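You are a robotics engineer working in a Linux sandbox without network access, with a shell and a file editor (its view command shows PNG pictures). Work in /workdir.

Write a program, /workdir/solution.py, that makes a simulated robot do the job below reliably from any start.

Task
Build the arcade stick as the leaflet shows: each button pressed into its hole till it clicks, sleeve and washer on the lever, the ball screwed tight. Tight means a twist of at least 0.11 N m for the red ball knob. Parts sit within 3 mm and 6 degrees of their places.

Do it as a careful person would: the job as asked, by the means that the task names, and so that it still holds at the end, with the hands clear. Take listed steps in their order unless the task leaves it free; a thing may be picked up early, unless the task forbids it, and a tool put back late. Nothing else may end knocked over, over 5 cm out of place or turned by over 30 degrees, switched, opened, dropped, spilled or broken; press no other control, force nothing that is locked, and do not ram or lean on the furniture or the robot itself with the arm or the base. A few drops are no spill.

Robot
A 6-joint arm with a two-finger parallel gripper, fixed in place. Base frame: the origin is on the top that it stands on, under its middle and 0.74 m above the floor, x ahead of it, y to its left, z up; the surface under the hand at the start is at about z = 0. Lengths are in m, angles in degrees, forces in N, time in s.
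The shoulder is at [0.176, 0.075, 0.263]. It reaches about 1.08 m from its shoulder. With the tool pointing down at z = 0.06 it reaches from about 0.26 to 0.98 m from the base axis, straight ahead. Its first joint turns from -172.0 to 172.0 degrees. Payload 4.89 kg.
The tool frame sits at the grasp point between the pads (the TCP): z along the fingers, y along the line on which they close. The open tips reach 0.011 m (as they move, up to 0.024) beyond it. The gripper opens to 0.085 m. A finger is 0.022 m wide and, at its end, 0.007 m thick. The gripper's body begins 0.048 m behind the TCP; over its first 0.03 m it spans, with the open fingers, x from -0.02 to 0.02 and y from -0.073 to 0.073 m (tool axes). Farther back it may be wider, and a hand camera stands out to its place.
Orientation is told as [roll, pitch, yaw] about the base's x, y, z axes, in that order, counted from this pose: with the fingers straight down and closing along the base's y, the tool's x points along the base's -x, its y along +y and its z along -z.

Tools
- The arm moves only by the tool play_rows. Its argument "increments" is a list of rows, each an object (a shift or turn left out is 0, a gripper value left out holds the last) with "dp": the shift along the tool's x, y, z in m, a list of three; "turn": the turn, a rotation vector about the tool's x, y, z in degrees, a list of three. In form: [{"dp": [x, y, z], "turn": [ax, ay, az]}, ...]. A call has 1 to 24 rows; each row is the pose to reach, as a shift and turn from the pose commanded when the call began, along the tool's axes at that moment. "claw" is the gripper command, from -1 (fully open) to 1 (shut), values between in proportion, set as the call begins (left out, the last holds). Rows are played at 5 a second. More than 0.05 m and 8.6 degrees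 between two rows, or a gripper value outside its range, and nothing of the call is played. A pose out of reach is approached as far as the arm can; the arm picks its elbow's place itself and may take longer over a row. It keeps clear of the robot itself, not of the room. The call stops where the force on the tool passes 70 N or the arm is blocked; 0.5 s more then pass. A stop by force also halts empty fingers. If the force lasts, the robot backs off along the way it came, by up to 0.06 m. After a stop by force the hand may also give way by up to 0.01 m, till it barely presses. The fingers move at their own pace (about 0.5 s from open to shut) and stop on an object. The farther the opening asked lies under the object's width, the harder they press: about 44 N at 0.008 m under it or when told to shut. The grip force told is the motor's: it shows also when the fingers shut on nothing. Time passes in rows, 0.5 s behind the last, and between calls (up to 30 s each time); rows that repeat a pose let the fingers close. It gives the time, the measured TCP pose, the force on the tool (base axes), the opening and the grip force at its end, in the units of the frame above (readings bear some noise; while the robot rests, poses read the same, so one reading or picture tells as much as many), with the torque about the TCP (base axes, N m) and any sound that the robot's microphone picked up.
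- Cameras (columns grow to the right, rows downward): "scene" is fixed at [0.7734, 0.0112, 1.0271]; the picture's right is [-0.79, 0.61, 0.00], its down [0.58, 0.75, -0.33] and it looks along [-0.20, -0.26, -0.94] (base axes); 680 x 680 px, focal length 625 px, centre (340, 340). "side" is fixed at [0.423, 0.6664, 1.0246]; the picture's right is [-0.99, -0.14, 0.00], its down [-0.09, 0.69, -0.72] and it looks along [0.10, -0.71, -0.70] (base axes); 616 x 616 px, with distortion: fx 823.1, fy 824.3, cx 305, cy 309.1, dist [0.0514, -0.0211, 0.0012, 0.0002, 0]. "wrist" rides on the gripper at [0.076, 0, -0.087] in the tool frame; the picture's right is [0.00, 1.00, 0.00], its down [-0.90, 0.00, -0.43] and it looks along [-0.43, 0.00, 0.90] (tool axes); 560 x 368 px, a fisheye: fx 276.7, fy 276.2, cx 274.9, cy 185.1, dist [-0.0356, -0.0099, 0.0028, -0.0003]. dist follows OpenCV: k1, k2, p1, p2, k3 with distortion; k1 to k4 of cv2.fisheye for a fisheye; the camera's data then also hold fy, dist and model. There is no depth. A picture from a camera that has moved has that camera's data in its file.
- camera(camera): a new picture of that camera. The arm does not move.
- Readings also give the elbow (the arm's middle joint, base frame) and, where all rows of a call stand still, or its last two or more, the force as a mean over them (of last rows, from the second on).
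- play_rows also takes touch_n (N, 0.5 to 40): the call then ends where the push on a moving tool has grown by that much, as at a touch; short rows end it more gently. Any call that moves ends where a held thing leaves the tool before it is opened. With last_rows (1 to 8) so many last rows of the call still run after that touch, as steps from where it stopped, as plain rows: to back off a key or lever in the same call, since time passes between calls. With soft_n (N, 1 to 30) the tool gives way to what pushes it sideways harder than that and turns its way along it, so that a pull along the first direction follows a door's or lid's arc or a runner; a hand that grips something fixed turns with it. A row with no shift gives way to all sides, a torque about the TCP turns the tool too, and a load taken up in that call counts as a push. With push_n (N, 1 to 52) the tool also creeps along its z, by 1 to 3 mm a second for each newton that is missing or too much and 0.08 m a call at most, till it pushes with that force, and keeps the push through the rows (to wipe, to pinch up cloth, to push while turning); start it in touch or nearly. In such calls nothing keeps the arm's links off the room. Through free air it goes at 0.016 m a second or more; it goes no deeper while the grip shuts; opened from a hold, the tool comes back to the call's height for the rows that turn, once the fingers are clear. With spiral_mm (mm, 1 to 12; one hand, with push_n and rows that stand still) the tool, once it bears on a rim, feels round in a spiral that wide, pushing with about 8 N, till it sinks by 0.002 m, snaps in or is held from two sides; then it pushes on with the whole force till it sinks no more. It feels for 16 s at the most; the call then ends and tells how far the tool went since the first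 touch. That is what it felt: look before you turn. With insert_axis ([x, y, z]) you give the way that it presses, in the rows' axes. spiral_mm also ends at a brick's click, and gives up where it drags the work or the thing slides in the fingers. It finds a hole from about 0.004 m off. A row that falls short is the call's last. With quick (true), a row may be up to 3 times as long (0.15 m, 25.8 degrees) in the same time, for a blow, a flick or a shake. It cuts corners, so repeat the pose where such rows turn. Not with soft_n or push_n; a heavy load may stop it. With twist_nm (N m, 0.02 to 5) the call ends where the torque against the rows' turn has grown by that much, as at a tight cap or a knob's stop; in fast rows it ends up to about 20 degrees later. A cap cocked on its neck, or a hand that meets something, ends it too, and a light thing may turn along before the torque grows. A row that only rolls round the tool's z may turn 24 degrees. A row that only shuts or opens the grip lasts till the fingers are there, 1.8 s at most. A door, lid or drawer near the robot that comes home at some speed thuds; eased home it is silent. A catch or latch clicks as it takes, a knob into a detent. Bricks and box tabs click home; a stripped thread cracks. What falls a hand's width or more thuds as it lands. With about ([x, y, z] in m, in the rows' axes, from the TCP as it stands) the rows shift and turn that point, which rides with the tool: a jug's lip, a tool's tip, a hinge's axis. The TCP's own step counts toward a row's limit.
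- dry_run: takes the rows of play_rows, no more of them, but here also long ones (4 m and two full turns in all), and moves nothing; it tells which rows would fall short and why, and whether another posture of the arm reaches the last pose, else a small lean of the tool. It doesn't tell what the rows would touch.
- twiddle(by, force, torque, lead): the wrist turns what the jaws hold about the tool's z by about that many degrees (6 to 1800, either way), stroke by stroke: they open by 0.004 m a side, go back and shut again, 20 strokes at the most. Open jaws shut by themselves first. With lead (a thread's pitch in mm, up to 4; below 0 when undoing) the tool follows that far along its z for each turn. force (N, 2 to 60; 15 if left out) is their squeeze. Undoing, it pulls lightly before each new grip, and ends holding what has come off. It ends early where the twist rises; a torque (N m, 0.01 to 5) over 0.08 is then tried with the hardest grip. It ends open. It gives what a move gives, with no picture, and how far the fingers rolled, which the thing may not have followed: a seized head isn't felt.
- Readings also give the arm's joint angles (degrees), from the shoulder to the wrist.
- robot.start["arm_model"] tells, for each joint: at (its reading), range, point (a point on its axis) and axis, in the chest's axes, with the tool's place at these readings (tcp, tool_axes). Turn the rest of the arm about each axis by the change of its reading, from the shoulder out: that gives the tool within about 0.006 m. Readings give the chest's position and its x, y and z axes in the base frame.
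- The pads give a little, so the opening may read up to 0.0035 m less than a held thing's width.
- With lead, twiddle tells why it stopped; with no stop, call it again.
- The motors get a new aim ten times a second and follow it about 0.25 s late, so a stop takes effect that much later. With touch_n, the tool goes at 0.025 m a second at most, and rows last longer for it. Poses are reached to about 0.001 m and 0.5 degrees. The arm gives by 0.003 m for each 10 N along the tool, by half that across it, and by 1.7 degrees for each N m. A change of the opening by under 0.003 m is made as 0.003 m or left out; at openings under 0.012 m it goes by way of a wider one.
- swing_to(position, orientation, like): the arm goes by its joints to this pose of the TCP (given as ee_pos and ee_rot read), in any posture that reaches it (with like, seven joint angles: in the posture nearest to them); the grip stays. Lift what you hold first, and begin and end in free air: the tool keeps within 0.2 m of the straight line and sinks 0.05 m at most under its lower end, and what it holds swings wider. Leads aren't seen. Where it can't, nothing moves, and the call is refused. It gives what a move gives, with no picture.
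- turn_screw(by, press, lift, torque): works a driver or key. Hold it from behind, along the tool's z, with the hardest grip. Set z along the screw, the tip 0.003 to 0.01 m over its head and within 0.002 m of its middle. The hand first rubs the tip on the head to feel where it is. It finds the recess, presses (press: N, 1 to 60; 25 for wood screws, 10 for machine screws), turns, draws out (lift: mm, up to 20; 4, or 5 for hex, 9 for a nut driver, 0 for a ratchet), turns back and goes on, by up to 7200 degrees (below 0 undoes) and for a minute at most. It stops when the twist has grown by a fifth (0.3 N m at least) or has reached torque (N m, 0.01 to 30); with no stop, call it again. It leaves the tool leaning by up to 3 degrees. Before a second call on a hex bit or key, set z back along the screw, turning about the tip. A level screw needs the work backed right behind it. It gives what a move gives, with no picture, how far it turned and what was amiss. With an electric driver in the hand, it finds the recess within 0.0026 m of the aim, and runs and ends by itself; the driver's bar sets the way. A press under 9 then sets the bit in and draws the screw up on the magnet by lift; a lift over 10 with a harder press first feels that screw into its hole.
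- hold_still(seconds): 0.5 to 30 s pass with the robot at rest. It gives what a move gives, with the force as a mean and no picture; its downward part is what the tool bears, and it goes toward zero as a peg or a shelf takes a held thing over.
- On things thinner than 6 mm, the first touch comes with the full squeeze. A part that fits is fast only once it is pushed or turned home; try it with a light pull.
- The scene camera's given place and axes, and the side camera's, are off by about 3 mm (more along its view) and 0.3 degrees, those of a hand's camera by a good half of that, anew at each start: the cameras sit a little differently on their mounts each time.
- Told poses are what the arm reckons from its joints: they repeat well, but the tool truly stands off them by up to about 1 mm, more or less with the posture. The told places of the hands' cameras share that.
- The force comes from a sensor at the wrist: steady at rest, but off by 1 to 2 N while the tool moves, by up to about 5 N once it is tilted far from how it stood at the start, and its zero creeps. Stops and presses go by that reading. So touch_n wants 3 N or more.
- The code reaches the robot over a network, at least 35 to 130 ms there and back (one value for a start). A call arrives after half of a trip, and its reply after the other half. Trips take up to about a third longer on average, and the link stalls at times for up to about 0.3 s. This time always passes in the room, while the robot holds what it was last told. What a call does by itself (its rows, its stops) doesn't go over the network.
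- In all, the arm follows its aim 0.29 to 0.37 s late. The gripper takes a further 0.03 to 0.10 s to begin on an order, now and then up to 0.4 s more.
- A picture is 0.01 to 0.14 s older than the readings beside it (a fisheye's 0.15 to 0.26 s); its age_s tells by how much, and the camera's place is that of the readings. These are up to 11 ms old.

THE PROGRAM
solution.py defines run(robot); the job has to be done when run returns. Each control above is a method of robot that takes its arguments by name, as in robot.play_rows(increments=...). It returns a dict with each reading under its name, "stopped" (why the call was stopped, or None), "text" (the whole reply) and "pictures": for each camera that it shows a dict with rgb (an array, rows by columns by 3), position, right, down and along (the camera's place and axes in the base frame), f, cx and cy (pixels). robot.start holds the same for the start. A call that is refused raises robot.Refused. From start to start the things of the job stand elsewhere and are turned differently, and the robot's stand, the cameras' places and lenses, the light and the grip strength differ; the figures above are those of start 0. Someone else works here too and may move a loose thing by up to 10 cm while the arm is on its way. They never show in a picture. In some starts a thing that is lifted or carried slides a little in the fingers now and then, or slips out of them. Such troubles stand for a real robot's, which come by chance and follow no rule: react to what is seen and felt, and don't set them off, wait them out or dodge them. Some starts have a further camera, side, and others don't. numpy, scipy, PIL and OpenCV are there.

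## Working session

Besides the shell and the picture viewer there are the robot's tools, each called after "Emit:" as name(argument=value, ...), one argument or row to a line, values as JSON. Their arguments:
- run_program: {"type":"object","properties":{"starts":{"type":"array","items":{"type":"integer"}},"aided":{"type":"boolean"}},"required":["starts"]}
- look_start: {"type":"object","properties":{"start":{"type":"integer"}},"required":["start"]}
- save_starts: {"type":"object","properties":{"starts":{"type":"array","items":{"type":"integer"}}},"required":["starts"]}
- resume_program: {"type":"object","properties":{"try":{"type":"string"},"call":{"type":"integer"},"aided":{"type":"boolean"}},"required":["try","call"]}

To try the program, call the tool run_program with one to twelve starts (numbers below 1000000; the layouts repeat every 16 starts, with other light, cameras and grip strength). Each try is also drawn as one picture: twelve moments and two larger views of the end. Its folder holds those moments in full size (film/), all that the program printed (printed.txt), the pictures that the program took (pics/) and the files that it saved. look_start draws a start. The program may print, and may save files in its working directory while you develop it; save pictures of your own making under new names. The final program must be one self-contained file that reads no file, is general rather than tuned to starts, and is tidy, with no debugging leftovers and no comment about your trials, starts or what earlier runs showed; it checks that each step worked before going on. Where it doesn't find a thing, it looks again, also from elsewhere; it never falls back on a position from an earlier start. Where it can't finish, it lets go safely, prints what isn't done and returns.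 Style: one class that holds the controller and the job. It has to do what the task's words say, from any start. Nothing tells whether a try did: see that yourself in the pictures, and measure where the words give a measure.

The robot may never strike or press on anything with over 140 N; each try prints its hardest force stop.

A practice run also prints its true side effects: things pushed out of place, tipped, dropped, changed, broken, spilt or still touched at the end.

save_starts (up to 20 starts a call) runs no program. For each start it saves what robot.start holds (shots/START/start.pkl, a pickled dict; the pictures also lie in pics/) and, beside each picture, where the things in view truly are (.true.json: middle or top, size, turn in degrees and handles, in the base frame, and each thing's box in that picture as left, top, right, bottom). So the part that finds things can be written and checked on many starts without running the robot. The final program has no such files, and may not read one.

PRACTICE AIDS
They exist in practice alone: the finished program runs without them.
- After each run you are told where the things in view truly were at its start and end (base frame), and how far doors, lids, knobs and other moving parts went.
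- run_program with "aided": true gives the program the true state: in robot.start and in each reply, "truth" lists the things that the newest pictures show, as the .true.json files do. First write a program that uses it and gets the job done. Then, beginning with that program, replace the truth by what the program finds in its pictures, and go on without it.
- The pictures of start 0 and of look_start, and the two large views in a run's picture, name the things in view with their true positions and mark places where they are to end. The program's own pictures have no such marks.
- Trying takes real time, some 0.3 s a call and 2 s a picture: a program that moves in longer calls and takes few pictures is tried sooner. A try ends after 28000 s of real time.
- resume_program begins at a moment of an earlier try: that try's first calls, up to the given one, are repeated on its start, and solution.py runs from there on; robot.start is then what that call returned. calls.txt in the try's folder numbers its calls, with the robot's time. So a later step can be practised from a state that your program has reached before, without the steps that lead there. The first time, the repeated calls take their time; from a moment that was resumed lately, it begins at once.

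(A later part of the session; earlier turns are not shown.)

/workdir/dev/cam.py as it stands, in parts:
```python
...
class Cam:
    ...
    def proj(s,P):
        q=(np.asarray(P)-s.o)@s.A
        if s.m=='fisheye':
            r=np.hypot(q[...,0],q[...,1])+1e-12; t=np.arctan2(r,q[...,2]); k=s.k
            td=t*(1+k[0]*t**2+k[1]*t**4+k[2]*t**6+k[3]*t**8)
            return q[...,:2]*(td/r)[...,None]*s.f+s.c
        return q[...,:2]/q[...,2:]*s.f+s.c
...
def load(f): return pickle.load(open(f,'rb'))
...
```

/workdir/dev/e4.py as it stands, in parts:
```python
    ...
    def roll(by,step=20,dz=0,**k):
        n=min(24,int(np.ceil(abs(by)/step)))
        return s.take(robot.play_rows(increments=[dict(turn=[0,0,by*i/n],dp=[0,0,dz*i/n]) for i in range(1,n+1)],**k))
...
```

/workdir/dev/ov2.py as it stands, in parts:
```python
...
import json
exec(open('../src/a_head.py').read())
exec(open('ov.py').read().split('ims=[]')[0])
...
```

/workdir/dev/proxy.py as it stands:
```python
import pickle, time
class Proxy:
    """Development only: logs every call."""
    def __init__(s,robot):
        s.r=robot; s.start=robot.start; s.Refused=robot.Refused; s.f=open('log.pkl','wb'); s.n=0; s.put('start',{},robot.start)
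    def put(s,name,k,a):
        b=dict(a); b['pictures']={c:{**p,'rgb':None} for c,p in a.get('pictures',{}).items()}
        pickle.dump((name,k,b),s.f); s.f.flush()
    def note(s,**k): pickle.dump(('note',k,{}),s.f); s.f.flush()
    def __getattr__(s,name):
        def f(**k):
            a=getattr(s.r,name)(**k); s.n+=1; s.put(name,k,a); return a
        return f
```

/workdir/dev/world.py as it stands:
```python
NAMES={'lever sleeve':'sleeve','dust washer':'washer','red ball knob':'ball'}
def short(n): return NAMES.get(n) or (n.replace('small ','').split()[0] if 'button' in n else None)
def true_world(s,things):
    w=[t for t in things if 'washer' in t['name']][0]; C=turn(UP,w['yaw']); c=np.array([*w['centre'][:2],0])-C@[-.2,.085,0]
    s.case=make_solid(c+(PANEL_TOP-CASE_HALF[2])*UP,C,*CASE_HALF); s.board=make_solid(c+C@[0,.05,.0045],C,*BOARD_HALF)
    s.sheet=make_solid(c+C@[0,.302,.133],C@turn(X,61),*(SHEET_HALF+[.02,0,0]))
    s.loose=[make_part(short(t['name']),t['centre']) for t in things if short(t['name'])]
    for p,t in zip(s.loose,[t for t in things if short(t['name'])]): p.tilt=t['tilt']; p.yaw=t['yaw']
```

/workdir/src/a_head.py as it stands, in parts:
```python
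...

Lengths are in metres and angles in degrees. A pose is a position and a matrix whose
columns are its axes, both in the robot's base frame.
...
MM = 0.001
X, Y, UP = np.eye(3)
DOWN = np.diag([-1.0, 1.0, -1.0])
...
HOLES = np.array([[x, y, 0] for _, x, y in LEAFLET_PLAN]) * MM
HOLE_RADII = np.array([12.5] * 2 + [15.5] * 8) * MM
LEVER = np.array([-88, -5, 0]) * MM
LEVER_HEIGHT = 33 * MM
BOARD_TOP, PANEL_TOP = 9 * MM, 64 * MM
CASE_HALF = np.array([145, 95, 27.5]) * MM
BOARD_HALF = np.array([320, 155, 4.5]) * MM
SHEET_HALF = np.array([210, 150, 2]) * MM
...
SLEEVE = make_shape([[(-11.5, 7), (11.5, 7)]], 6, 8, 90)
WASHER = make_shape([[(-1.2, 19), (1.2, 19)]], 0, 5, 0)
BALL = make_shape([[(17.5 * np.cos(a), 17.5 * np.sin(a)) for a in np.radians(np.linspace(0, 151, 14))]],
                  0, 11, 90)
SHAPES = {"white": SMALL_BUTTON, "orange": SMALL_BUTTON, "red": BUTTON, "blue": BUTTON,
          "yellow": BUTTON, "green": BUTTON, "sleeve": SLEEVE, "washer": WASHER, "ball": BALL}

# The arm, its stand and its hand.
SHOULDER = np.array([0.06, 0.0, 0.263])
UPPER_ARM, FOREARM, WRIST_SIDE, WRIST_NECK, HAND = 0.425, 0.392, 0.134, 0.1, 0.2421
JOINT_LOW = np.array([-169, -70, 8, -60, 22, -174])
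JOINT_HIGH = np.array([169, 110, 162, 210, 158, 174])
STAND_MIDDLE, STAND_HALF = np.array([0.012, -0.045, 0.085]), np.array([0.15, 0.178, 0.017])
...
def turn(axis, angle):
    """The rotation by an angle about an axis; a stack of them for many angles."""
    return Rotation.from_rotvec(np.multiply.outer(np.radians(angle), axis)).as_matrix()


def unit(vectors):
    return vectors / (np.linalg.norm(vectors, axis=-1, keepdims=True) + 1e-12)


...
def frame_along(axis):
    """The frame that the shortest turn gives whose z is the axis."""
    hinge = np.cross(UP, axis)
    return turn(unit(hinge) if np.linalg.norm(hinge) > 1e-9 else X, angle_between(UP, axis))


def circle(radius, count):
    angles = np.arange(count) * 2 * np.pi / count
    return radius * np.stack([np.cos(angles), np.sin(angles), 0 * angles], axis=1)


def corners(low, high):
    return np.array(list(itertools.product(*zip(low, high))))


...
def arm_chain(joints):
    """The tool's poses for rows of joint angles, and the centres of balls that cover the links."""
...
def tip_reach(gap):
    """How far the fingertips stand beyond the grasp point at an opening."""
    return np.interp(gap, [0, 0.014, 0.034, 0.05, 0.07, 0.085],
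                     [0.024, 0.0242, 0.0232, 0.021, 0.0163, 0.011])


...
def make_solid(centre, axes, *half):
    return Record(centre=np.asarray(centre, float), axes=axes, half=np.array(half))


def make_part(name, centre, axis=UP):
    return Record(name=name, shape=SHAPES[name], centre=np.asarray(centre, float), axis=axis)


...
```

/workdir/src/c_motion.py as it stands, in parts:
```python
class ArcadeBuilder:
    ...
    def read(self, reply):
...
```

Emit:
run_program(
  starts=[2,4,7,8,9,15],
  aided=true,
)

```text
start 2: the program ran to its end; ended at 93 s after 75 calls; force stops 0; side effects: none; picture: runs/010_start2/film.png
truly, at the start (base frame, m): lever sleeve middle [0.619, -0.365, 0.021], turned -156.0 degrees; dust washer middle [0.8, -0.29, 0.018], turned -180.0 degrees; red arcade button middle [0.353, -0.068, 0.016], turned 34.0 degrees; blue arcade button middle [0.949, -0.349, 0.016], turned 53.0 degrees; yellow arcade button middle [0.919, -0.175, 0.025], turned -169.0 degrees; green arcade button middle [0.255, -0.233, 0.016], turned 106.0 degrees; yellow arcade button middle [0.529, -0.341, 0.025], turned -34.0 degrees; green arcade button middle [0.811, -0.204, 0.025], turned 175.0 degrees; red arcade button middle [0.801, -0.395, 0.025], turned -165.0 degrees; blue arcade button middle [0.385, -0.157, 0.025], turned 172.0 degrees; small white arcade button middle [0.422, -0.318, 0.025], turned 164.0 degrees; small orange arcade button middle [0.885, -0.224, 0.025], turned -87.0 degrees; red ball knob middle [0.364, -0.319, 0.025], turned -79.0 degrees; arcade stick leaflet middle [0.582, -0.528, 0.133], turned 180.0 degrees; arcade stick case middle [0.6, -0.205, 0.053], turned 180.0 degrees; arcade work board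 middle [0.6, -0.255, 0.011], turned 180.0 degrees
truly, at the end (base frame, m): lever sleeve middle [0.619, -0.365, 0.021], turned -156.0 degrees; dust washer middle [0.8, -0.29, 0.018], turned -180.0 degrees; red arcade button middle [0.353, -0.068, 0.016], turned 34.0 degrees; blue arcade button middle [0.949, -0.349, 0.016], turned 53.0 degrees; yellow arcade button middle [0.919, -0.175, 0.025], turned -169.0 degrees; green arcade button middle [0.255, -0.233, 0.016], turned 106.0 degrees; yellow arcade button middle [0.529, -0.341, 0.025], turned -34.0 degrees; green arcade button middle [0.811, -0.204, 0.025], turned 175.0 degrees; red arcade button middle [0.801, -0.395, 0.025], turned -165.0 degrees; blue arcade button middle [0.385, -0.157, 0.025], turned 172.0 degrees; small white arcade button middle [0.422, -0.318, 0.025], turned 164.0 degrees; small orange arcade button middle [0.885, -0.224, 0.025], turned -87.0 degrees; red ball knob middle [0.364, -0.319, 0.025], turned -79.0 degrees; arcade stick case middle [0.6, -0.205, 0.053], turned 180.0 degrees; arcade work board middle [0.6, -0.255, 0.011], turned 180.0 degrees
77 s real 7 cpu

start 4: the program ran to its end; ended at 110 s after 79 calls; force stops 0; side effects: none; picture: runs/010_start4/film.png
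truly, at the start (base frame, m): lever sleeve middle [0.111, -0.741, 0.021], turned -180.0 degrees; dust washer middle [0.209, -0.799, 0.018], turned 90.0 degrees; red arcade button middle [0.425, -0.409, 0.016], turned 138.0 degrees; blue arcade button middle [0.206, -0.851, 0.025], turned 72.0 degrees; yellow arcade button middle [0.351, -0.95, 0.016], turned 40.0 degrees; green arcade button middle [0.118, -0.297, 0.025], turned 80.0 degrees; yellow arcade button middle [0.284, -0.399, 0.025], turned -90.0 degrees; green arcade button middle [0.49, -0.882, 0.016], turned 84.0 degrees; red arcade button middle [0.284, -0.799, 0.025], turned -90.0 degrees; blue arcade button middle [0.354, -0.247, 0.016], turned -47.0 degrees; small white arcade button middle [0.097, -0.401, 0.025], turned 152.0 degrees; small orange arcade button middle [0.144, -0.869, 0.025], turned 5.0 degrees; red ball knob middle [0.271, -0.323, 0.025], turned -62.0 degrees
truly, at the end (base frame, m): lever sleeve middle [0.111, -0.741, 0.021], turned -180.0 degrees; dust washer middle [0.209, -0.799, 0.018], turned 90.0 degrees; red arcade button middle [0.425, -0.409, 0.016], turned 138.0 degrees; blue arcade button middle [0.206, -0.851, 0.025], turned 72.0 degrees; yellow arcade button middle [0.351, -0.95, 0.016], turned 40.0 degrees; green arcade button middle [0.118, -0.297, 0.025], turned 80.0 degrees; yellow arcade button middle [0.284, -0.399, 0.025], turned -90.0 degrees; green arcade button middle [0.49, -0.882, 0.016], turned 84.0 degrees; red arcade button middle [0.284, -0.799, 0.025], turned -90.0 degrees; blue arcade button middle [0.354, -0.247, 0.016], turned -47.0 degrees; small white arcade button middle [0.097, -0.401, 0.025], turned 152.0 degrees; small orange arcade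 button middle [0.144, -0.869, 0.025], turned 5.0 degrees; red ball knob middle [0.271, -0.323, 0.025], turned -62.0 degrees; arcade stick case middle [0.294, -0.599, 0.053], turned 90.0 degrees; arcade work board middle [0.244, -0.599, 0.011], turned 90.0 degrees
88 s real 7 cpu

start 7: the program ran to its end; ended at 102 s after 76 calls; force stops 0; side effects: none; picture: runs/010_start7/film.png
truly, at the start (base frame, m): lever sleeve middle [0.794, -0.422, 0.007], turned 180.0 degrees; dust washer middle [0.8, -0.29, 0.018], turned -180.0 degrees; red arcade button middle [0.422, 0.002, 0.016], turned 89.0 degrees; blue arcade button middle [0.855, -0.441, 0.016], turned -16.0 degrees; yellow arcade button middle [0.785, 0.012, 0.016], turned 73.0 degrees; green arcade button middle [0.357, -0.322, 0.025], turned -15.0 degrees; yellow arcade button middle [0.548, -0.366, 0.025], turned -65.0 degrees; green arcade button middle [0.852, -0.019, 0.016], turned 110.0 degrees; red arcade button middle [0.746, -0.375, 0.025], turned -134.0 degrees; blue arcade button middle [0.304, -0.138, 0.025], turned 175.0 degrees; small white arcade button middle [0.603, -0.373, 0.025], turned 166.0 degrees; small orange arcade button middle [0.963, -0.34, 0.013], turned -120.0 degrees; red ball knob middle [0.176, -0.331, 0.016], turned -124.0 degrees; arcade stick leaflet middle [0.603, -0.536, 0.133], turned -179.0 degrees; arcade work board middle [0.6, -0.255, 0.011], turned -180.0 degrees; arcade stick case middle [0.6, -0.205, 0.053], turned -180.0 degrees
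truly, at the end (base frame, m): lever sleeve middle [0.794, -0.422, 0.007], turned 180.0 degrees; dust washer middle [0.8, -0.29, 0.018], turned -180.0 degrees; red arcade button middle [0.422, 0.002, 0.016], turned 89.0 degrees; blue arcade button middle [0.855, -0.441, 0.016], turned -16.0 degrees; yellow arcade button middle [0.785, 0.012, 0.016], turned 73.0 degrees; green arcade button middle [0.357, -0.322, 0.025], turned -15.0 degrees; yellow arcade button middle [0.548, -0.366, 0.025], turned -65.0 degrees; green arcade button middle [0.852, -0.019, 0.016], turned 110.0 degrees; red arcade button middle [0.746, -0.375, 0.025], turned -134.0 degrees; blue arcade button middle [0.304, -0.138, 0.025], turned 175.0 degrees; small white arcade button middle [0.603, -0.373, 0.025], turned 166.0 degrees; small orange arcade button middle [0.963, -0.34, 0.013], turned -120.0 degrees; red ball knob middle [0.176, -0.331, 0.016], turned -124.0 degrees; arcade stick case middle [0.6, -0.205, 0.053], turned -180.0 degrees; arcade work board middle [0.6, -0.255, 0.011], turned -180.0 degrees
82 s real 7 cpu

start 8: the program ran to its end; ended at 98 s after 76 calls; force stops 0; side effects: none; picture: runs/010_start8/film.png
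truly, at the start (base frame, m): lever sleeve middle [0.633, -0.359, 0.021], turned 92.0 degrees; dust washer middle [0.8, -0.29, 0.018], turned -180.0 degrees; red arcade button middle [0.234, -0.109, 0.016], turned -40.0 degrees; blue arcade button middle [0.87, -0.215, 0.025], turned 0.0 degrees; yellow arcade button middle [0.92, -0.008, 0.016], turned 121.0 degrees; green arcade button middle [0.363, -0.364, 0.025], turned -30.0 degrees; yellow arcade button middle [0.462, -0.391, 0.025], turned 103.0 degrees; green arcade button middle [0.762, -0.042, 0.016], turned -99.0 degrees; red arcade button middle [0.8, -0.215, 0.025], turned 0.0 degrees; blue arcade button middle [0.426, 0.02, 0.016], turned 132.0 degrees; small white arcade button middle [0.414, -0.348, 0.025], turned -4.0 degrees; small orange arcade button middle [0.875, -0.428, 0.013], turned -38.0 degrees; red ball knob middle [0.19, -0.328, 0.017], turned 118.0 degrees; arcade stick leaflet middle [0.602, -0.535, 0.133], turned -179.0 degrees
truly, at the end (base frame, m): lever sleeve middle [0.633, -0.359, 0.021], turned 92.0 degrees; dust washer middle [0.8, -0.29, 0.018], turned -180.0 degrees; red arcade button middle [0.234, -0.109, 0.016], turned -40.0 degrees; blue arcade button middle [0.87, -0.215, 0.025], turned 0.0 degrees; yellow arcade button middle [0.92, -0.008, 0.016], turned 121.0 degrees; green arcade button middle [0.363, -0.364, 0.025], turned -30.0 degrees; yellow arcade button middle [0.462, -0.391, 0.025], turned 103.0 degrees; green arcade button middle [0.762, -0.042, 0.016], turned -99.0 degrees; red arcade button middle [0.8, -0.215, 0.025], turned 0.0 degrees; blue arcade button middle [0.426, 0.02, 0.016], turned 132.0 degrees; small white arcade button middle [0.414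, -0.348, 0.025], turned -4.0 degrees; small orange arcade button middle [0.875, -0.428, 0.013], turned -38.0 degrees; red ball knob middle [0.19, -0.328, 0.017], turned 118.0 degrees; arcade stick case middle [0.6, -0.205, 0.053], turned 180.0 degrees; arcade work board middle [0.6, -0.255, 0.011], turned 180.0 degrees
80 s real 7 cpu

start 9: the program ran to its end; ended at 109 s after 78 calls; force stops 0; side effects: none; picture: runs/010_start9/film.png
truly, at the start (base frame, m): lever sleeve middle [0.441, -0.259, 0.021], turned 150.0 degrees; dust washer middle [0.34, -0.25, 0.018], turned -90.0 degrees; red arcade button middle [0.103, -0.671, 0.016], turned 116.0 degrees; blue arcade button middle [0.427, -0.177, 0.025], turned -105.0 degrees; yellow arcade button middle [0.002, -0.232, 0.016], turned 31.0 degrees; green arcade button middle [0.423, -0.689, 0.025], turned 147.0 degrees; yellow arcade button middle [0.386, -0.57, 0.025], turned 1.0 degrees; green arcade button middle [0.246, -0.132, 0.025], turned -9.0 degrees; red arcade button middle [0.405, -0.331, 0.025], turned -120.0 degrees; blue arcade button middle [0.183, -0.808, 0.016], turned 62.0 degrees; small white arcade button middle [0.446, -0.49, 0.025], turned 34.0 degrees; small orange arcade button middle [0.287, -0.196, 0.025], turned -26.0 degrees; red ball knob middle [0.331, -0.877, 0.016], turned -1.0 degrees; arcade stick case middle [0.255, -0.45, 0.053], turned -90.0 degrees
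truly, at the end (base frame, m): lever sleeve middle [0.441, -0.259, 0.021], turned 150.0 degrees; dust washer middle [0.34, -0.25, 0.018], turned -90.0 degrees; red arcade button middle [0.103, -0.671, 0.016], turned 116.0 degrees; blue arcade button middle [0.427, -0.177, 0.025], turned -105.0 degrees; yellow arcade button middle [0.002, -0.232, 0.016], turned 31.0 degrees; green arcade button middle [0.423, -0.689, 0.025], turned 147.0 degrees; yellow arcade button middle [0.386, -0.57, 0.025], turned 1.0 degrees; green arcade button middle [0.246, -0.132, 0.025], turned -9.0 degrees; red arcade button middle [0.405, -0.331, 0.025], turned -120.0 degrees; blue arcade button middle [0.183, -0.808, 0.016], turned 62.0 degrees; small white arcade button middle [0.446, -0.49, 0.025], turned 34.0 degrees; small orange arcade button middle [0.287, -0.196, 0.025], turned -26.0 degrees; red ball knob middle [0.331, -0.877, 0.016], turned -1.0 degrees; arcade stick case middle [0.255, -0.45, 0.053], turned -90.0 degrees; arcade work board middle [0.305, -0.45, 0.011], turned -90.0 degrees; swatch work board middle [0.32, -0.775, -0.221], turned -90.0 degrees
84 s real 7 cpu

start 15: the program ran to its end; ended at 95 s after 75 calls; force stops 0; side effects: none; picture: runs/010_start15/film.png
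truly, at the start (base frame, m): lever sleeve middle [0.578, -0.245, 0.021], turned -122.0 degrees; dust washer middle [0.8, -0.19, 0.018], turned 180.0 degrees; red arcade button middle [0.421, 0.066, 0.016], turned -20.0 degrees; blue arcade button middle [0.866, -0.161, 0.025], turned -153.0 degrees; yellow arcade button middle [0.8, 0.021, 0.016], turned -174.0 degrees; green arcade button middle [0.294, -0.144, 0.025], turned -115.0 degrees; yellow arcade button middle [0.386, -0.197, 0.025], turned 95.0 degrees; green arcade button middle [0.864, 0.049, 0.016], turned 67.0 degrees; red arcade button middle [0.693, -0.299, 0.025], turned 36.0 degrees; blue arcade button middle [0.351, 0.055, 0.016], turned -113.0 degrees; small white arcade button middle [0.629, -0.297, 0.025], turned -63.0 degrees; small orange arcade button middle [0.948, -0.124, 0.013], turned 87.0 degrees; red ball knob middle [0.306, -0.235, 0.025], turned -91.0 degrees; arcade stick leaflet middle [0.6, -0.435, 0.133], turned 180.0 degrees
truly, at the end (base frame, m): lever sleeve middle [0.578, -0.245, 0.021], turned -122.0 degrees; dust washer middle [0.8, -0.19, 0.018], turned 180.0 degrees; red arcade button middle [0.421, 0.066, 0.016], turned -20.0 degrees; blue arcade button middle [0.866, -0.161, 0.025], turned -153.0 degrees; yellow arcade button middle [0.8, 0.021, 0.016], turned -174.0 degrees; green arcade button middle [0.294, -0.144, 0.025], turned -115.0 degrees; yellow arcade button middle [0.386, -0.197, 0.025], turned 95.0 degrees; green arcade button middle [0.864, 0.049, 0.016], turned 67.0 degrees; red arcade button middle [0.693, -0.299, 0.025], turned 36.0 degrees; blue arcade button middle [0.351, 0.055, 0.016], turned -113.0 degrees; small white arcade button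 middle [0.629, -0.297, 0.025], turned -63.0 degrees; small orange arcade button middle [0.948, -0.124, 0.013], turned 87.0 degrees; red ball knob middle [0.306, -0.235, 0.025], turned -91.0 degrees; arcade stick case middle [0.6, -0.105, 0.053], turned 180.0 degrees; arcade work board middle [0.6, -0.155, 0.011], turned 180.0 degrees
81 s real 7 cpu
```

```bash
cd /workdir; ls runs
```

```text
002_start1
004_start0
005_start8
006_start0
007_start0
008_start0
009_start0
010_start15
010_start2
010_start4
010_start7
010_start8
010_start9
```

```bash
cd /workdir; cat > dev/data.py <<'E'
import pickle,glob,cv2,numpy as np
def calls(run):
    """list of (name,args,reply) with rgb restored"""
    out=[]; f=open(f'{run}/log.pkl','rb'); files={c:sorted(glob.glob(f'{run}/pics/*_{c}.png'),key=lambda n:int(n.split('/')[-1].split('_')[0])) for c in('scene','wrist','side')}
    while True:
        try: n,k,a=pickle.load(f)
        except EOFError: return out
        for c,p in a.get('pictures',{}).items():
            p['file']=files[c].pop(0); p['rgb']=cv2.imread(p['file'])[:,:,::-1].copy()
        out.append((n,k,a))
def shots(run):
    o=[]
    for n,k,a in calls(run):
        if n=='note': note=k
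        if 'ee_pos' in a: last=a
        if n=='camera': o.append(dict(note,pic=a['pictures'][k['camera']],reply=last))
    return o
def grid(ims,cols,f='/workdir/tmp/a.png'):
    h=max(i.shape[0] for i in ims); w=max(i.shape[1] for i in ims)
    out=np.zeros((h*-(-len(ims)//cols),w*cols,3),np.uint8)
    for k,i in enumerate(ims): out[k//cols*h:k//cols*h+i.shape[0],k%cols*w:k%cols*w+i.shape[1]]=np.clip(i if i.ndim==3 else i[...,None],0,255)
    cv2.imwrite(f,out[:,:,::-1])
E
cat > dev/v1.py <<'E'
from data import *
from cam import Cam
ims=[]
for r in sorted(glob.glob('../runs/010_*')):
    S=shots(r)
    for nm in ('sleeve','white','washer','orange'):
        for s in S:
            if s.get('name')==nm:
                u=Cam(s['pic']).proj(s['centre']); ims.append(cv2.resize(cv2.getRectSubPix(s['pic']['rgb'],(90,90),tuple(u)),(180,180),interpolation=cv2.INTER_CUBIC))
grid(ims,8)
E
cd dev; python3 v1.py
```

```text
(no output)
```

View /workdir/tmp/a.png

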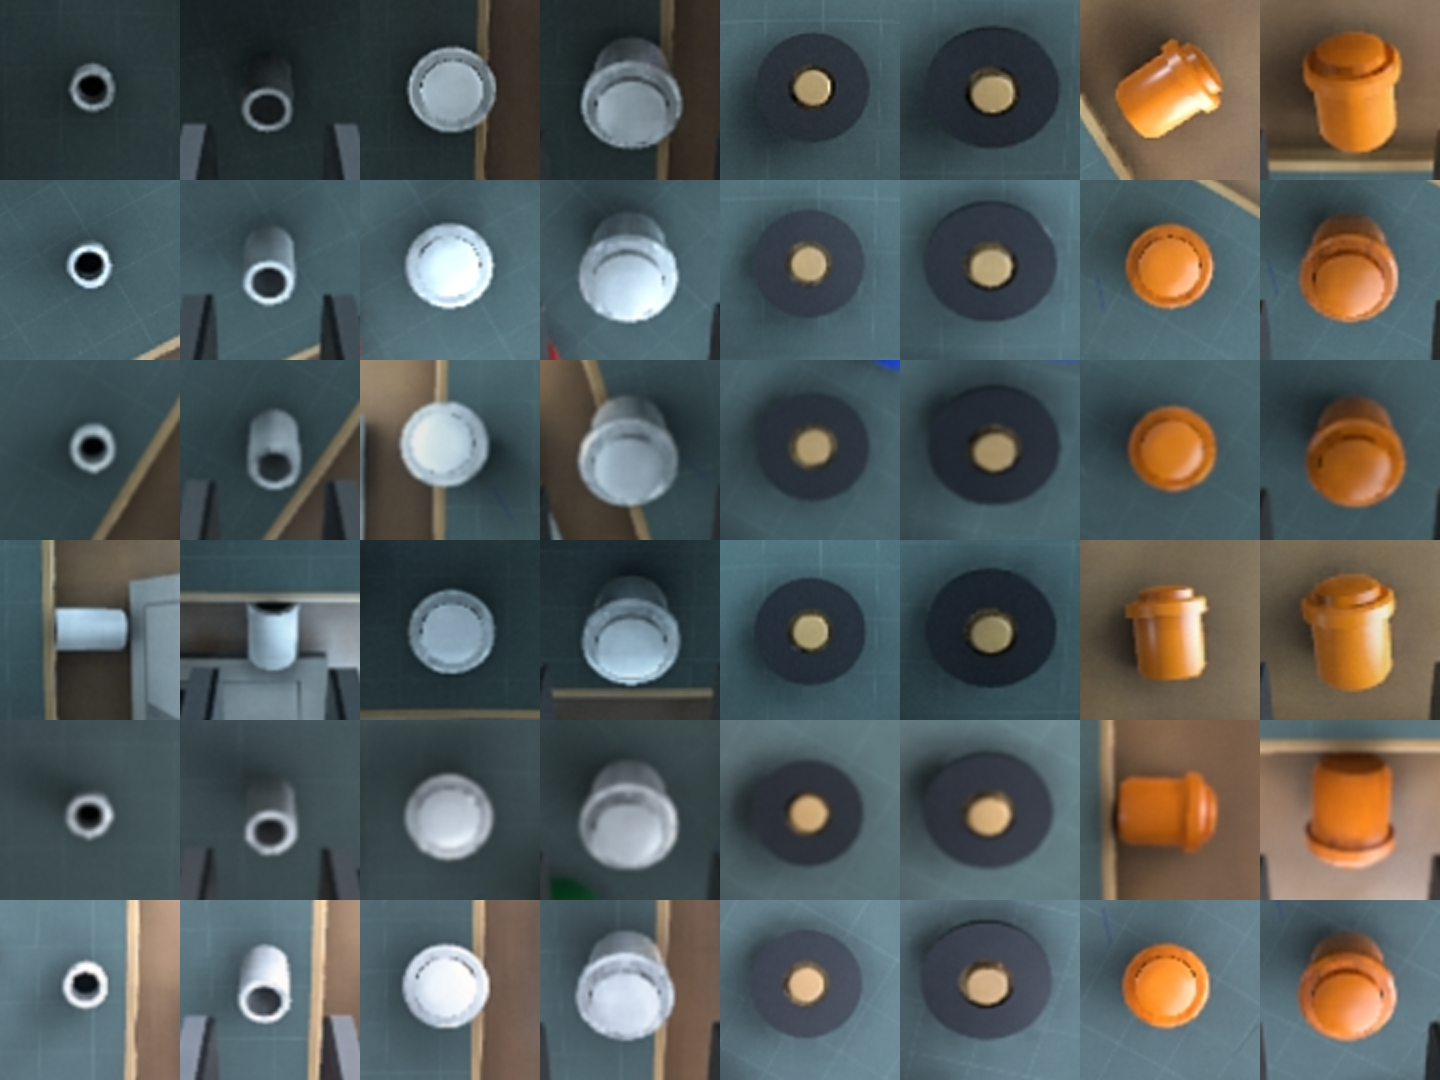

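```bash
cd /workdir
cat > src/b_vision.py <<'E'
# ---------------------------------------------------------------- pictures

def make_view(picture, error=(0,) * 6):
    """A picture with its camera, corrected by a shift and a turn (radians) in the camera's axes."""
    left, _, right = np.linalg.svd(np.column_stack([picture[key] for key in ("right", "down", "along")]))
    rgb = cv2.GaussianBlur(np.asarray(picture["rgb"], np.float32), (0, 0), 0.7)
    view = Record(rgb=rgb, tone=np.log(rgb + 15), origin=np.array(picture["position"], float),
                  axes=left @ right, focal=np.array([picture["f"], picture.get("fy", picture["f"])]),
                  middle=np.array([picture["cx"], picture["cy"]]) - 0.5,
                  fisheye=np.array(picture["dist"]) if picture.get("model") == "fisheye" else None,
                  clear=np.pad(np.ones(np.subtract(rgb.shape[:2], 6), np.float32), 3))
    if view.fisheye is not None:
        rows, columns = np.indices(view.clear.shape)
        view.clear[np.hypot(columns - view.middle[0], rows - view.middle[1]) > 0.95 * view.focal[0]] = 0
    return corrected(view, np.asarray(error, float))


def corrected(view, error):
    return Record(**{**vars(view), "origin": view.origin + view.axes @ error[:3], "clear": view.clear.copy(),
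                     "axes": view.axes @ Rotation.from_rotvec(error[3:]).as_matrix()})


def project(view, points):
    local = (points - view.origin) @ view.axes
    if view.fisheye is None:
        return local[..., :2] / np.maximum(local[..., 2:], 0.02) * view.focal + view.middle
    off_axis = np.linalg.norm(local[..., :2], axis=-1, keepdims=True) + 1e-12
    angle = np.arctan2(off_axis, local[..., 2:])
    bent = angle * np.polyval(np.r_[view.fisheye[::-1], 1], np.minimum(angle, 1.6) ** 2)
    return local[..., :2] / off_axis * bent * view.focal + view.middle


def sample(image, pixels):
    """The image's values at an array of pixels; zero outside it."""
    flat = np.asarray(pixels, np.float32).reshape(-1, 2)
    padded = np.pad(flat, ((0, -len(flat) % 1000 + 1000), (0, 0))).reshape(-1, 1000, 2)
    values = cv2.remap(image, padded, None, cv2.INTER_LINEAR).reshape(-1, *image.shape[2:])
    return values[:len(flat)].reshape(*pixels.shape[:-1], *image.shape[2:])


def hidden(view, bodies, margin=2):
    """A copy of a view in which convex bodies, each given by its corners, count as not seen."""
    view = corrected(view, np.zeros(6))
    for points in bodies:
        if len(points) <= 8:
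            points = np.vstack([np.linspace(a, b, 9) for a, b in itertools.combinations(points, 2)])
        hull = cv2.convexHull(np.round(project(view, points)).astype(np.int32))
        cv2.fillConvexPoly(view.clear, hull, 0)
        cv2.polylines(view.clear, [hull], True, 0, 2 * margin + 1)
    return view


def box_points(solid):
    return solid.centre + corners(-solid.half, solid.half) @ solid.axes.T


def piece_points(part, count=32):
    """The corners of each convex piece of a part."""
    frame = frame_along(part.axis)
    return [part.centre + np.vstack([circle(radius, count) + height * UP for height, radius in piece]) @ frame.T
            for piece in part.shape.pieces]


def hand_bodies(gap):
    """Convex bodies, in tool axes, that cover what the hand camera sees of the gripper."""
    tip, pad = tip_reach(gap), gap / 2
    finger = [corners([-0.011, pad, tip - 0.04], [0.011, pad + 0.0075, tip]),
              corners([-0.008, pad, tip - 0.04], [0.008, pad + 0.014, tip - 0.013]),
              corners([-0.02, pad - 0.001, -0.08], [0.02, pad + 0.04, tip - 0.038])]
    palm = corners([-0.02, -0.07, -0.08], [0.02, 0.07, tip - 0.058])
    return finger + [body * [1, -1, 1] for body in finger] + [palm]


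def colour_map(view, name):
    """How well each pixel fits the colour of a part, from 0 to 1."""
    hue, saturation, value = cv2.split(cv2.cvtColor(np.minimum(view.rgb / 255, 1), cv2.COLOR_RGB2HSV))
    middle, width, least = HUES[name]
    off = np.abs((hue - middle + 180) % 360 - 180)
    return (np.clip((width - off) / 5 + 0.5, 0, 1) * np.clip((saturation - least) / 0.12 + 0.5, 0, 1)
            * np.clip(value / 0.06 - 1, 0, 1))


def paleness(view):
    return view.tone.min(axis=2)


def greenness(view):
    return 2 * (view.tone[..., 1] - view.tone[..., 0])


def find_edges(view, pixels, normals, reach, kind="step"):
    """Looks along normals for a colour step, a rise in brightness or a dark line.

    Gives the offsets in pixels, and weights from 0 (nothing there) to 1; NaN where it is hidden.
    """
    steps = np.arange(-reach - 2, reach + 2.01, 0.5)
    across = normals[:, None, ::-1] * [1, -1]
    line = pixels[:, None] + steps[:, None] * normals[:, None]
    strips = [sample(view.rgb, line + shift * across) for shift in (-1, 0, 1)]
    profile = sum(strips) / 3
    grey = profile.mean(axis=2)
    if kind == "line":
        response = np.minimum(grey[:, :-8], grey[:, 8:]) + (grey[:, :-8] + grey[:, 8:]) / 2 - 2 * grey[:, 4:-4]
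    elif kind == "rise":
        response = grey[:, 6:-2] - grey[:, 2:-6]
    else:
        response = (np.linalg.norm((profile[:, 6:-2] - profile[:, 2:-6]) @ COLOUR_AXES, axis=2)
                    - np.linalg.norm((strips[2] - strips[0])[:, 4:-4] @ COLOUR_AXES, axis=2))
    steps, inner = steps[5:-5], response[:, 1:-1]
    peaks = np.where((inner >= response[:, :-2]) & (inner > response[:, 2:]), np.maximum(inner, 0), 0)
    rows, best = np.arange(len(pixels)), np.argmax(peaks * np.exp(-(steps / reach) ** 2), axis=1)
    before, peak, after = (response[rows, best + shift] for shift in range(3))
    offsets = steps[best] + np.clip(0.25 * (after - before) / (2 * peak - before - after + 1e-6), -0.25, 0.25)
    contrast = peaks[rows, best] / (grey[rows, best + 5] + 25)
    weights = np.clip((contrast - 0.03) / 0.08 if kind == "step" else (contrast - 0.1) / 0.15, 0, 1)
    return offsets, np.where(sample(view.clear, pixels) > 0.99, weights, np.nan)


def outline(view, part):
    """Points on a part's visible edges, their normals in the picture, and which lie on its rim."""
    pieces = piece_points(part)
    pixels = [project(view, piece).astype(np.float32) for piece in pieces]
    hulls = [cv2.convexHull(flat, returnPoints=False)[:, 0] for flat in pixels]
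    loops = [(piece[hull], True) for piece, hull in zip(pieces, hulls)]
    facing = part.axis @ unit(view.origin - part.centre)
    if part.name in BORES and abs(facing) > 0.45:
        end = part.centre + np.sign(facing) * part.shape.half * part.axis
        radii = [BORES[part.name]] + [part.shape.radius] * (part.shape is SLEEVE)
        loops += [(end + circle(radius, 32) @ frame_along(part.axis).T, False) for radius in radii]
    found = []
    for index, (loop, outer) in enumerate(loops):
        loop = np.vstack([loop, loop[:1]])
        flat = project(view, loop)
        lengths = np.r_[0, np.cumsum(np.linalg.norm(np.diff(flat, axis=0), axis=1))]
        marks = np.arange(0, lengths[-1], 2.0)
        points = np.stack([np.interp(marks, lengths, column) for column in loop.T], axis=1)
        normals = unit(np.diff(flat, axis=0))[np.searchsorted(lengths, marks, "right") - 1, ::-1] * [1, -1]
        keep, seen = np.ones(len(points), bool), project(view, points)
        for other in set(range(len(pieces))) - {index} if outer else ():
            polygon = pixels[other][hulls[other]]
            sides = unit(np.roll(polygon, -1, axis=0) - polygon)[:, ::-1] * [1, -1]
            keep &= (seen @ sides.T - np.sum(polygon * sides, axis=1)).max(axis=1) > 0.3
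        found.append((points[keep], normals[keep], np.full(keep.sum(), outer)))
    return [np.concatenate(column) for column in zip(*found)]


def displaced(part, motion):
    """A part shifted, and turned about its middle by a rotation vector in radians."""
    return make_part(part.name, part.centre + motion[:3], Rotation.from_rotvec(motion[3:]).apply(part.axis))


def fit_part(views, part, freedoms, reaches=(3, 2.5, 2)):
    """Fits a part's outline to the edges in views; gives it and the share of the outline that fits.

    Each row of `freedoms` is a motion that the part may make, as large as it is likely to be.
    """
    freedoms, amounts, fitted = np.asarray(freedoms, float), np.zeros(len(freedoms)), part
    for reach in reaches:
        found = []
        for view in views:
            points, normals, _ = outline(view, fitted)
            pixels = project(view, points)
            moves = freedoms[:, None, :3] + np.cross(freedoms[:, None, 3:], points - fitted.centre)
            slopes = np.sum((project(view, points + 0.01 * moves) - pixels) * normals, axis=2).T / 0.01
            found.append((slopes, *find_edges(view, pixels, normals, reach)))
        slopes, offsets, weights = (np.concatenate(column) for column in zip(*found))
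        seen = np.isfinite(weights)
        if seen.sum() < 12:
            return part, 0.0
        slopes, offsets, weights, step = slopes[seen], offsets[seen], weights[seen], 0 * amounts
        for scale in (2.0, 1.0, 0.6, 0.6):
            trust = weights / (1 + ((offsets - slopes @ step) / scale) ** 2)
            step = np.linalg.solve(slopes.T * trust @ slopes + np.eye(len(step)),
                                   slopes.T @ (trust * offsets) - amounts)
        amounts = amounts + step
        fitted = displaced(part, amounts @ freedoms)
    return fitted, float(np.mean(weights * np.exp(-(offsets - slopes @ step) ** 2)))


def slide_match(view, part, colours, span):
    """Slides a part over its surface to where its outline fits best; gives it and a score."""
    points, normals, outer = outline(view, part)
    pixels, normals, outer = project(view, points)[::2], normals[::2], outer[::2]
    slope = (project(view, part.centre + MM * np.array([X, Y])) - project(view, part.centre)) / MM
    steps = np.arange(-span, span + 0.1 * MM, 1.25 * MM)
    shifts = np.stack(np.meshgrid(steps, steps), axis=-1).reshape(-1, 2)
    moved = pixels + (shifts @ slope)[:, None]
    across, along = (np.sum((sample(view.tone, moved + way) - sample(view.tone, moved - way)) ** 2, axis=-1)
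                     for way in (normals, normals[:, ::-1] * [1, -1]))
    scores = (across - along) / (across + along + 0.05)
    if colours is not None:
        scores += outer * (sample(colours, moved - 2 * normals) - sample(colours, moved + 2 * normals))
    scores = np.mean(scores * sample(view.clear, moved), axis=1)
    return displaced(part, np.r_[shifts[np.argmax(scores)], 0, 0, 0, 0]), scores.max()


def border(polygon, spacing):
    """Points along a flat, anticlockwise polygon and the outward normals there."""
    points, normals = [], []
    polygon = np.pad(np.array(polygon, float), ((0, 0), (0, 1)))
    for a, b in zip(polygon, np.roll(polygon, -1, axis=0)):
        count = max(1, int(np.linalg.norm(b - a) / spacing))
        points += [a + (index + 0.5) / count * (b - a) for index in range(count)]
        normals += [np.cross(unit(b - a), UP)] * count
    return np.array(points), np.array(normals)


def rectangle(half, inset=0.0):
    return (half[:2] - inset) * np.array([[1, 1], [-1, 1], [-1, -1], [1, -1]])


def contrast_marks(solid, holes=()):
    """Pairs of points, on and just off the face of a flat thing, in its own axes."""
    points, normals = border(rectangle(solid.half, 2 * MM), 0.035)
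    for hole in holes:
        points = np.vstack([points, HOLES[hole] + circle(HOLE_RADII[hole], 4)])
        normals = np.vstack([normals, -circle(0.5, 4)])
    widths = np.resize([5, 9, 16], len(points))[:, None] * MM
    return np.stack([points - widths * normals, points + widths * normals]) + solid.half[2] * UP


def search_flat(views, solid, marks, channel, span, swing):
    """Shifts and turns a flat thing to where its face stands out most; gives it and how well."""
    images = [channel(view) for view in views]

    def contrasts(poses):
        points = (solid.centre + (poses * [1, 1, 0])[:, None, None]
                  + marks @ (turn(UP, poses[:, 2]) @ solid.axes).transpose(0, 2, 1)[:, None])
        total = seen = 0
        for view, image in zip(views, images):
            pixels = project(view, points)
            values, clear = sample(image, pixels), sample(view.clear, pixels).min(axis=1)
            total = total + np.mean(clear * np.tanh((values[:, 0] - values[:, 1]) / 0.4), axis=1)
            seen = seen + clear.mean(axis=1)
        return total / np.maximum(seen, 0.6)

    step = np.array([0.02, 0.02, 8.0])
    ranges = [np.arange(-(limit // size), limit // size + 1) * size
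              for limit, size in zip((span, span, swing), step)]
    poses = np.array(list(itertools.product(*ranges)))
    around = np.array(list(itertools.product((-1, 0, 1), repeat=3)))
    for kept in (150, 40, 10, 4, 2, 1):
        scores = np.concatenate([contrasts(poses[first:first + 2000]) for first in range(0, len(poses), 2000)])
        best, step = poses[np.argsort(-scores)[:kept]], step / 2
        poses = np.unique((best[:, None] + around * step).reshape(-1, 3).round(6), axis=0)
    return (make_solid(solid.centre + best[0] * [1, 1, 0], turn(UP, best[0, 2]) @ solid.axes, *solid.half),
            scores.max())


def fit_case(views, case, holes, calibrate=False):
    """Fits the case to its empty holes and its print; can find the hand camera's error with it."""
    ring = circle(1, 32)
    edge, edge_normals = border(rectangle(CASE_HALF, 2 * MM), 0.02)
    label, label_normals = border(LABEL, 0.008)
    groups = [(LEVER + circle(RING_RADIUS, 64), circle(1, 64), "line", 1.0),
              (label, label_normals, "rise", 0.5), (edge, -edge_normals, "rise", 0.2)]
    if len(holes):
        groups.append((np.vstack([HOLES[hole] + HOLE_RADII[hole] * ring for hole in holes]),
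                       np.tile(ring, (len(holes), 1)), "rise", 1.0))
    scales = np.r_[0.01, 0.01, 3, 0.5, np.array([2 * MM] * 3 + [0.004] * 3) * calibrate]

    def state(amounts):
        x, y, yaw, bleed, *error = amounts * scales
        return make_solid(case.centre + [x, y, 0], turn(UP, yaw) @ case.axes, *CASE_HALF), bleed, np.array(error)

    def pixels(view, moved, points):
        return project(view, moved.centre + (points + CASE_HALF[2] * UP) @ moved.axes.T)

    def misfit(amounts, matches):
        moved, bleed, error = state(amounts)
        cameras = [corrected(view, error) for view in views]
        return np.concatenate([amounts / 2] + [
            weights * (np.sum((pixels(cameras[index], moved, points) - found) * normals, axis=1)
                       + bleed * (kind == "rise"))
            for index, points, found, normals, weights, kind in matches])

    amounts = np.zeros(10)
    for reach in (9, 4, 2.5):
        (moved, _, error), matches = state(amounts), []
        for (index, view), (points, ways, kind, worth) in itertools.product(enumerate(views), groups):
            view = corrected(view, error)
            flat = pixels(view, moved, points)
            normals = unit(pixels(view, moved, points + MM * np.cross(ways, UP)) - flat)[:, ::-1] * [1, -1]
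            offsets, weights = find_edges(view, flat, normals, reach, kind)
            matches.append((index, points, flat + offsets[:, None] * normals, normals,
                            worth * np.nan_to_num(weights), kind))
        amounts = least_squares(misfit, amounts, args=(matches,), loss="soft_l1", f_scale=0.4, max_nfev=20).x
    moved, _, error = state(amounts)
    return moved, error


E
python3 - <<'E'
s=open('src/a_head.py').read()
s=s.replace("LEVER_HEIGHT = 33 * MM\n","LEVER_HEIGHT, RING_RADIUS = 33 * MM, 30 * MM\nLABEL = np.array([[-136, -85.5], [-46, -85.5], [-58, -68.3], [-136, -68.3]]) * MM\n")
s=s.replace('''"washer": WASHER, "ball": BALL}
''','''"washer": WASHER, "ball": BALL}
BORES = {"sleeve": 4.8 * MM, "washer": 8.2 * MM}
# Middle hue, half width of the hues and least saturation.
HUES = {"red": (356, 15, 0.52), "ball": (356, 15, 0.52), "orange": (27, 12, 0.68), "yellow": (54, 13, 0.58),
        "green": (138, 24, 0.52), "blue": (229, 14, 0.58)}
COLOUR_AXES = np.array([[0.33, 0.33, 0.33], [0.7, -0.7, 0], [0.4, 0.4, -0.8]], np.float32).T
''')
open('src/a_head.py','w').write(s)
E
cat > dev/lib.py <<'E'
from data import *
import json,time,sys
for f in ('../src/a_head.py','../src/b_vision.py','world.py'): exec(compile(open(f).read(),f,'exec'))
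np.set_printoptions(suppress=True,linewidth=200)
def yaw(A): return np.degrees(np.arctan2(A[1,0],A[0,0]))
def start(n):
    d=pickle.load(open(f'../shots/{n}/start.pkl','rb')); th={}
    for c in d['pictures']:
        for t in json.load(open(f'../shots/{n}/pics/000_{c}.true.json'))['things']: th[(t['name'],tuple(t['centre']))]=t
    d['truth']=list(th.values()); return d
def pose(a): return np.array(a['ee_pos']),Rotation.from_euler('xyz',a['ee_rot'],degrees=True).as_matrix()@DOWN
def wview(s,err=np.zeros(6)):
    p,R=pose(s['reply']); return hidden(make_view(s['pic'],err),[p+b@R.T for b in hand_bodies(s['reply']['finger_gap'])])
def sview(d):
    p,R=pose(d); L=arm_chain(np.delete(d['joint angles'],2)[None])[2][0]
    cube=corners([-.05]*3,[.05]*3)
    return hidden(make_view(d['pictures']['scene']),[l+cube for l in L]+[p+corners([-.06,-.075,-.2],[.1,.075,.02])@R.T])
def diff(a,b): return np.r_[((a.centre-b.centre)@b.axes*1e3)[:2],(yaw(a.axes)-yaw(b.axes)+180)%360-180].round(1)
E
cat > dev/t1.py <<'E'
from lib import *
for n in range(32):
    d=start(n); w=Record(); true_world(w,d['truth']); v=sview(d); t=time.time()
    look=v.origin-v.axes[:,2]*v.origin[2]/v.axes[2,2]
    seed=make_solid([*look[:2],PANEL_TOP-CASE_HALF[2]],np.eye(3),*CASE_HALF)
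    c,q=search_flat([v],seed,contrast_marks(seed,range(10)),paleness,.3,180)
    b=make_solid([*(c.centre+c.axes@[0,.05,0])[:2],.0045],c.axes,*BOARD_HALF); vv=hidden(v,[box_points(c)])
    b,qb=search_flat([vv],b,contrast_marks(b),greenness,.11,17)
    l=make_solid([*(c.centre+c.axes@[0,.306,0])[:2],.132],c.axes@turn(X,61),*SHEET_HALF)
    l,ql=search_flat([vv],l,contrast_marks(l),paleness,.11,17)
    L=[x for x in start(n%16)['truth']+d['truth'] if 'leaflet' in x['name']]
    dl=diff(l,make_solid(np.array(L[0]['centre'])+turn(UP,L[0]['yaw'])@[0,-.023,0],turn(UP,L[0]['yaw']),1)) if L else None
    print(n,((look-w.case.centre)@w.case.axes)[:2].round(2),diff(c,w.case),'%.2f'%q,diff(b,w.board),'%.2f'%qb,dl,'%.2f'%ql,'%.1f'%(time.time()-t))
E
cd dev; python3 t1.py | tr -s ' '
```

```text
0 [ 0.02 -0.01] [ 2.2 -4.8 0. ] 0.96 [ 1.3 -4.8 0. ] 0.86 [121.6 -21.4 -6.3] 0.44 0.6
1 [ 0. -0.04] [ 2.3 -3.4 0.5] 0.96 [ 3.8 -2.7 0.2] 0.92 [118.4 76. -4.2] 0.45 0.5
2 [-0.02 -0.03] [-6.5 1. 0. ] 0.96 [-7.1 2.2 -0.5] 0.84 [-5.7 2. -0.5] 0.55 0.6
3 [-0.01 -0.01] [ 1.9 -5.4 1.2] 0.96 [ 3.9 -4.8 0.2] 0.84 None 0.41 0.6
4 [ 0.05 -0.07] [-0.7 -0.5 0.3] 0.96 [ 2.2 -0.5 -0.2] 0.93 None 0.43 0.5
5 [ 0.06 -0.11] [ 1.2 -0.9 0.5] 0.94 [ 2.6 -0.3 0.5] 0.89 None 0.58 0.6
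6 [-0. 0.] [-5.6 -0.5 0.5] 0.96 [-9.7 -1.1 0.2] 0.86 [-3.8 -2.9 0. ] 0.44 0.6
7 [0.06 0.03] [-3.1 1.4 0. ] 0.96 [-3.1 2.6 -0.5] 0.90 [-3.1 -1.2 1.5] 0.42 0.6
8 [ 0.1 -0.02] [ 2.4 -6.3 0.5] 0.96 [ 3.8 -5.7 0. ] 0.90 [-87.3 44.2 10. ] 0.33 0.7
9 [ 0.06 -0.01] [ 4.2 10.3 -0.3] 0.96 [ 5.7 9.7 -0.3] 0.87 None 0.37 0.6
10 [-0.04 0.01] [-3.9 2. 1. ] 0.94 [-4.2 3.2 0. ] 0.93 None 0.62 0.6
11 [ 0.03 -0.09] [-0.9 3.1 0.8] 0.93 [-0.2 4.4 0. ] 0.86 [-1.1 3.3 0.2] 0.80 0.5
12 [-0.01 0.01] [ 1. -7.9 0.2] 0.95 [ 3.3 -7.2 -0.5] 0.86 [ 3.4 -8.2 0.5] 0.70 0.5
13 [ 0.06 -0.09] [ 0. -4.1 0.2] 0.72 [ 1.1 -4.7 -0.5] 0.87 [ 1.2 -5.7 -0.5] 0.74 0.5
14 [-0.03 -0.03] [-5.8 1.4 0.5] 0.94 [-4.3 2.6 0.2] 0.90 [-5.5 0.6 1. ] 0.51 0.5
15 [-0.01 -0.08] [-1.1 5.3 0.5] 0.96 [1.6 4. 0. ] 0.85 [ 5. 10.5 -1. ] 0.61 0.5
16 [ 0.05 -0.06] [-0.1 -1.8 0.2] 0.96 [-0.3 -1. 0.5] 0.89 [-125.3 -34.5 -0.2] 0.44 0.5
17 [ 0.06 -0.12] [-4.5 -5.1 0.5] 0.95 [-4.3 -7. 0. ] 0.87 [-2.8 -7. -1.8] 0.55 0.4
18 [0.02 0.02] [-1.9 -1.9 0.2] 0.94 [-2.8 -4.4 -0.5] 0.83 [-0.6 -7.1 0. ] 0.48 0.5
19 [0.01 0.06] [-0.4 -1.4 1. ] 0.96 [1.8 0.5 0.2] 0.85 [ 9.2 -110.8 7.5] 0.46 0.5
20 [ 0.02 -0.01] [-2.5 -0.4 0.8] 0.96 [-1.3 -0.4 0. ] 0.92 None 0.46 0.5
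21 [ 0.05 -0.1 ] [ 67.7 176.9 43. ] 0.25 [-83.3 92.8 53. ] 0.29 [-220.4 5. 28.8] 0.40 0.6
22 [-0.01 0.02] [-1.1 -2.8 0.2] 0.96 [-2. -3.4 -0.5] 0.86 [103.3 71.7 6.8] 0.44 0.6
23 [0.12 0. ] [-6.9 -3.9 0.8] 0.95 [-8.1 -3.3 0. ] 0.91 [ -3.9 -38.3 -0.8] 0.42 0.5
24 [ 0.02 -0.05] [-0.4 -9.2 -0.2] 0.70 [ 0.4 -8.6 0.2] 0.91 [-16.5 55.7 6.2] 0.39 0.6
25 [ 0.05 -0. ] [-0.2 -1.5 0.5] 0.95 [-0. -1.5 0.2] 0.84 [-101.1 -4.5 -13. ] 0.44 0.5
26 [0.02 0.03] [ 2.8 -2.2 0. ] 0.96 [ 1.6 -1.6 -0.5] 0.91 None 0.57 0.6
27 [ 0.09 -0.07] [-8.1 6.1 0.5] 0.95 [-6.3 5.7 -0.5] 0.81 [-7. 6.3 -3. ] 0.42 0.6
28 [0.05 0.04] [-4.8 12.6 0.8] 0.95 [ 0.1 15.1 -0.5] 0.86 [-17.6 -26. -1.5] 0.42 0.5
29 [ 0.06 -0.09] [ 3.5 -1.4 0.8] 0.94 [ 5.3 -1.4 0. ] 0.88 [-2.4 -4.3 0. ] 0.56 0.6
30 [-0.01 0.03] [-7. -1.8 0.5] 0.96 [-4.9 -0.6 -0.2] 0.90 [ 84.5 -39.2 -1.2] 0.40 0.6
31 [ 0.09 -0.07] [-3.1 1.7 0.5] 0.96 [2.7 1. 0. ] 0.90 [109.8 50. -0.5] 0.48 0.5
```

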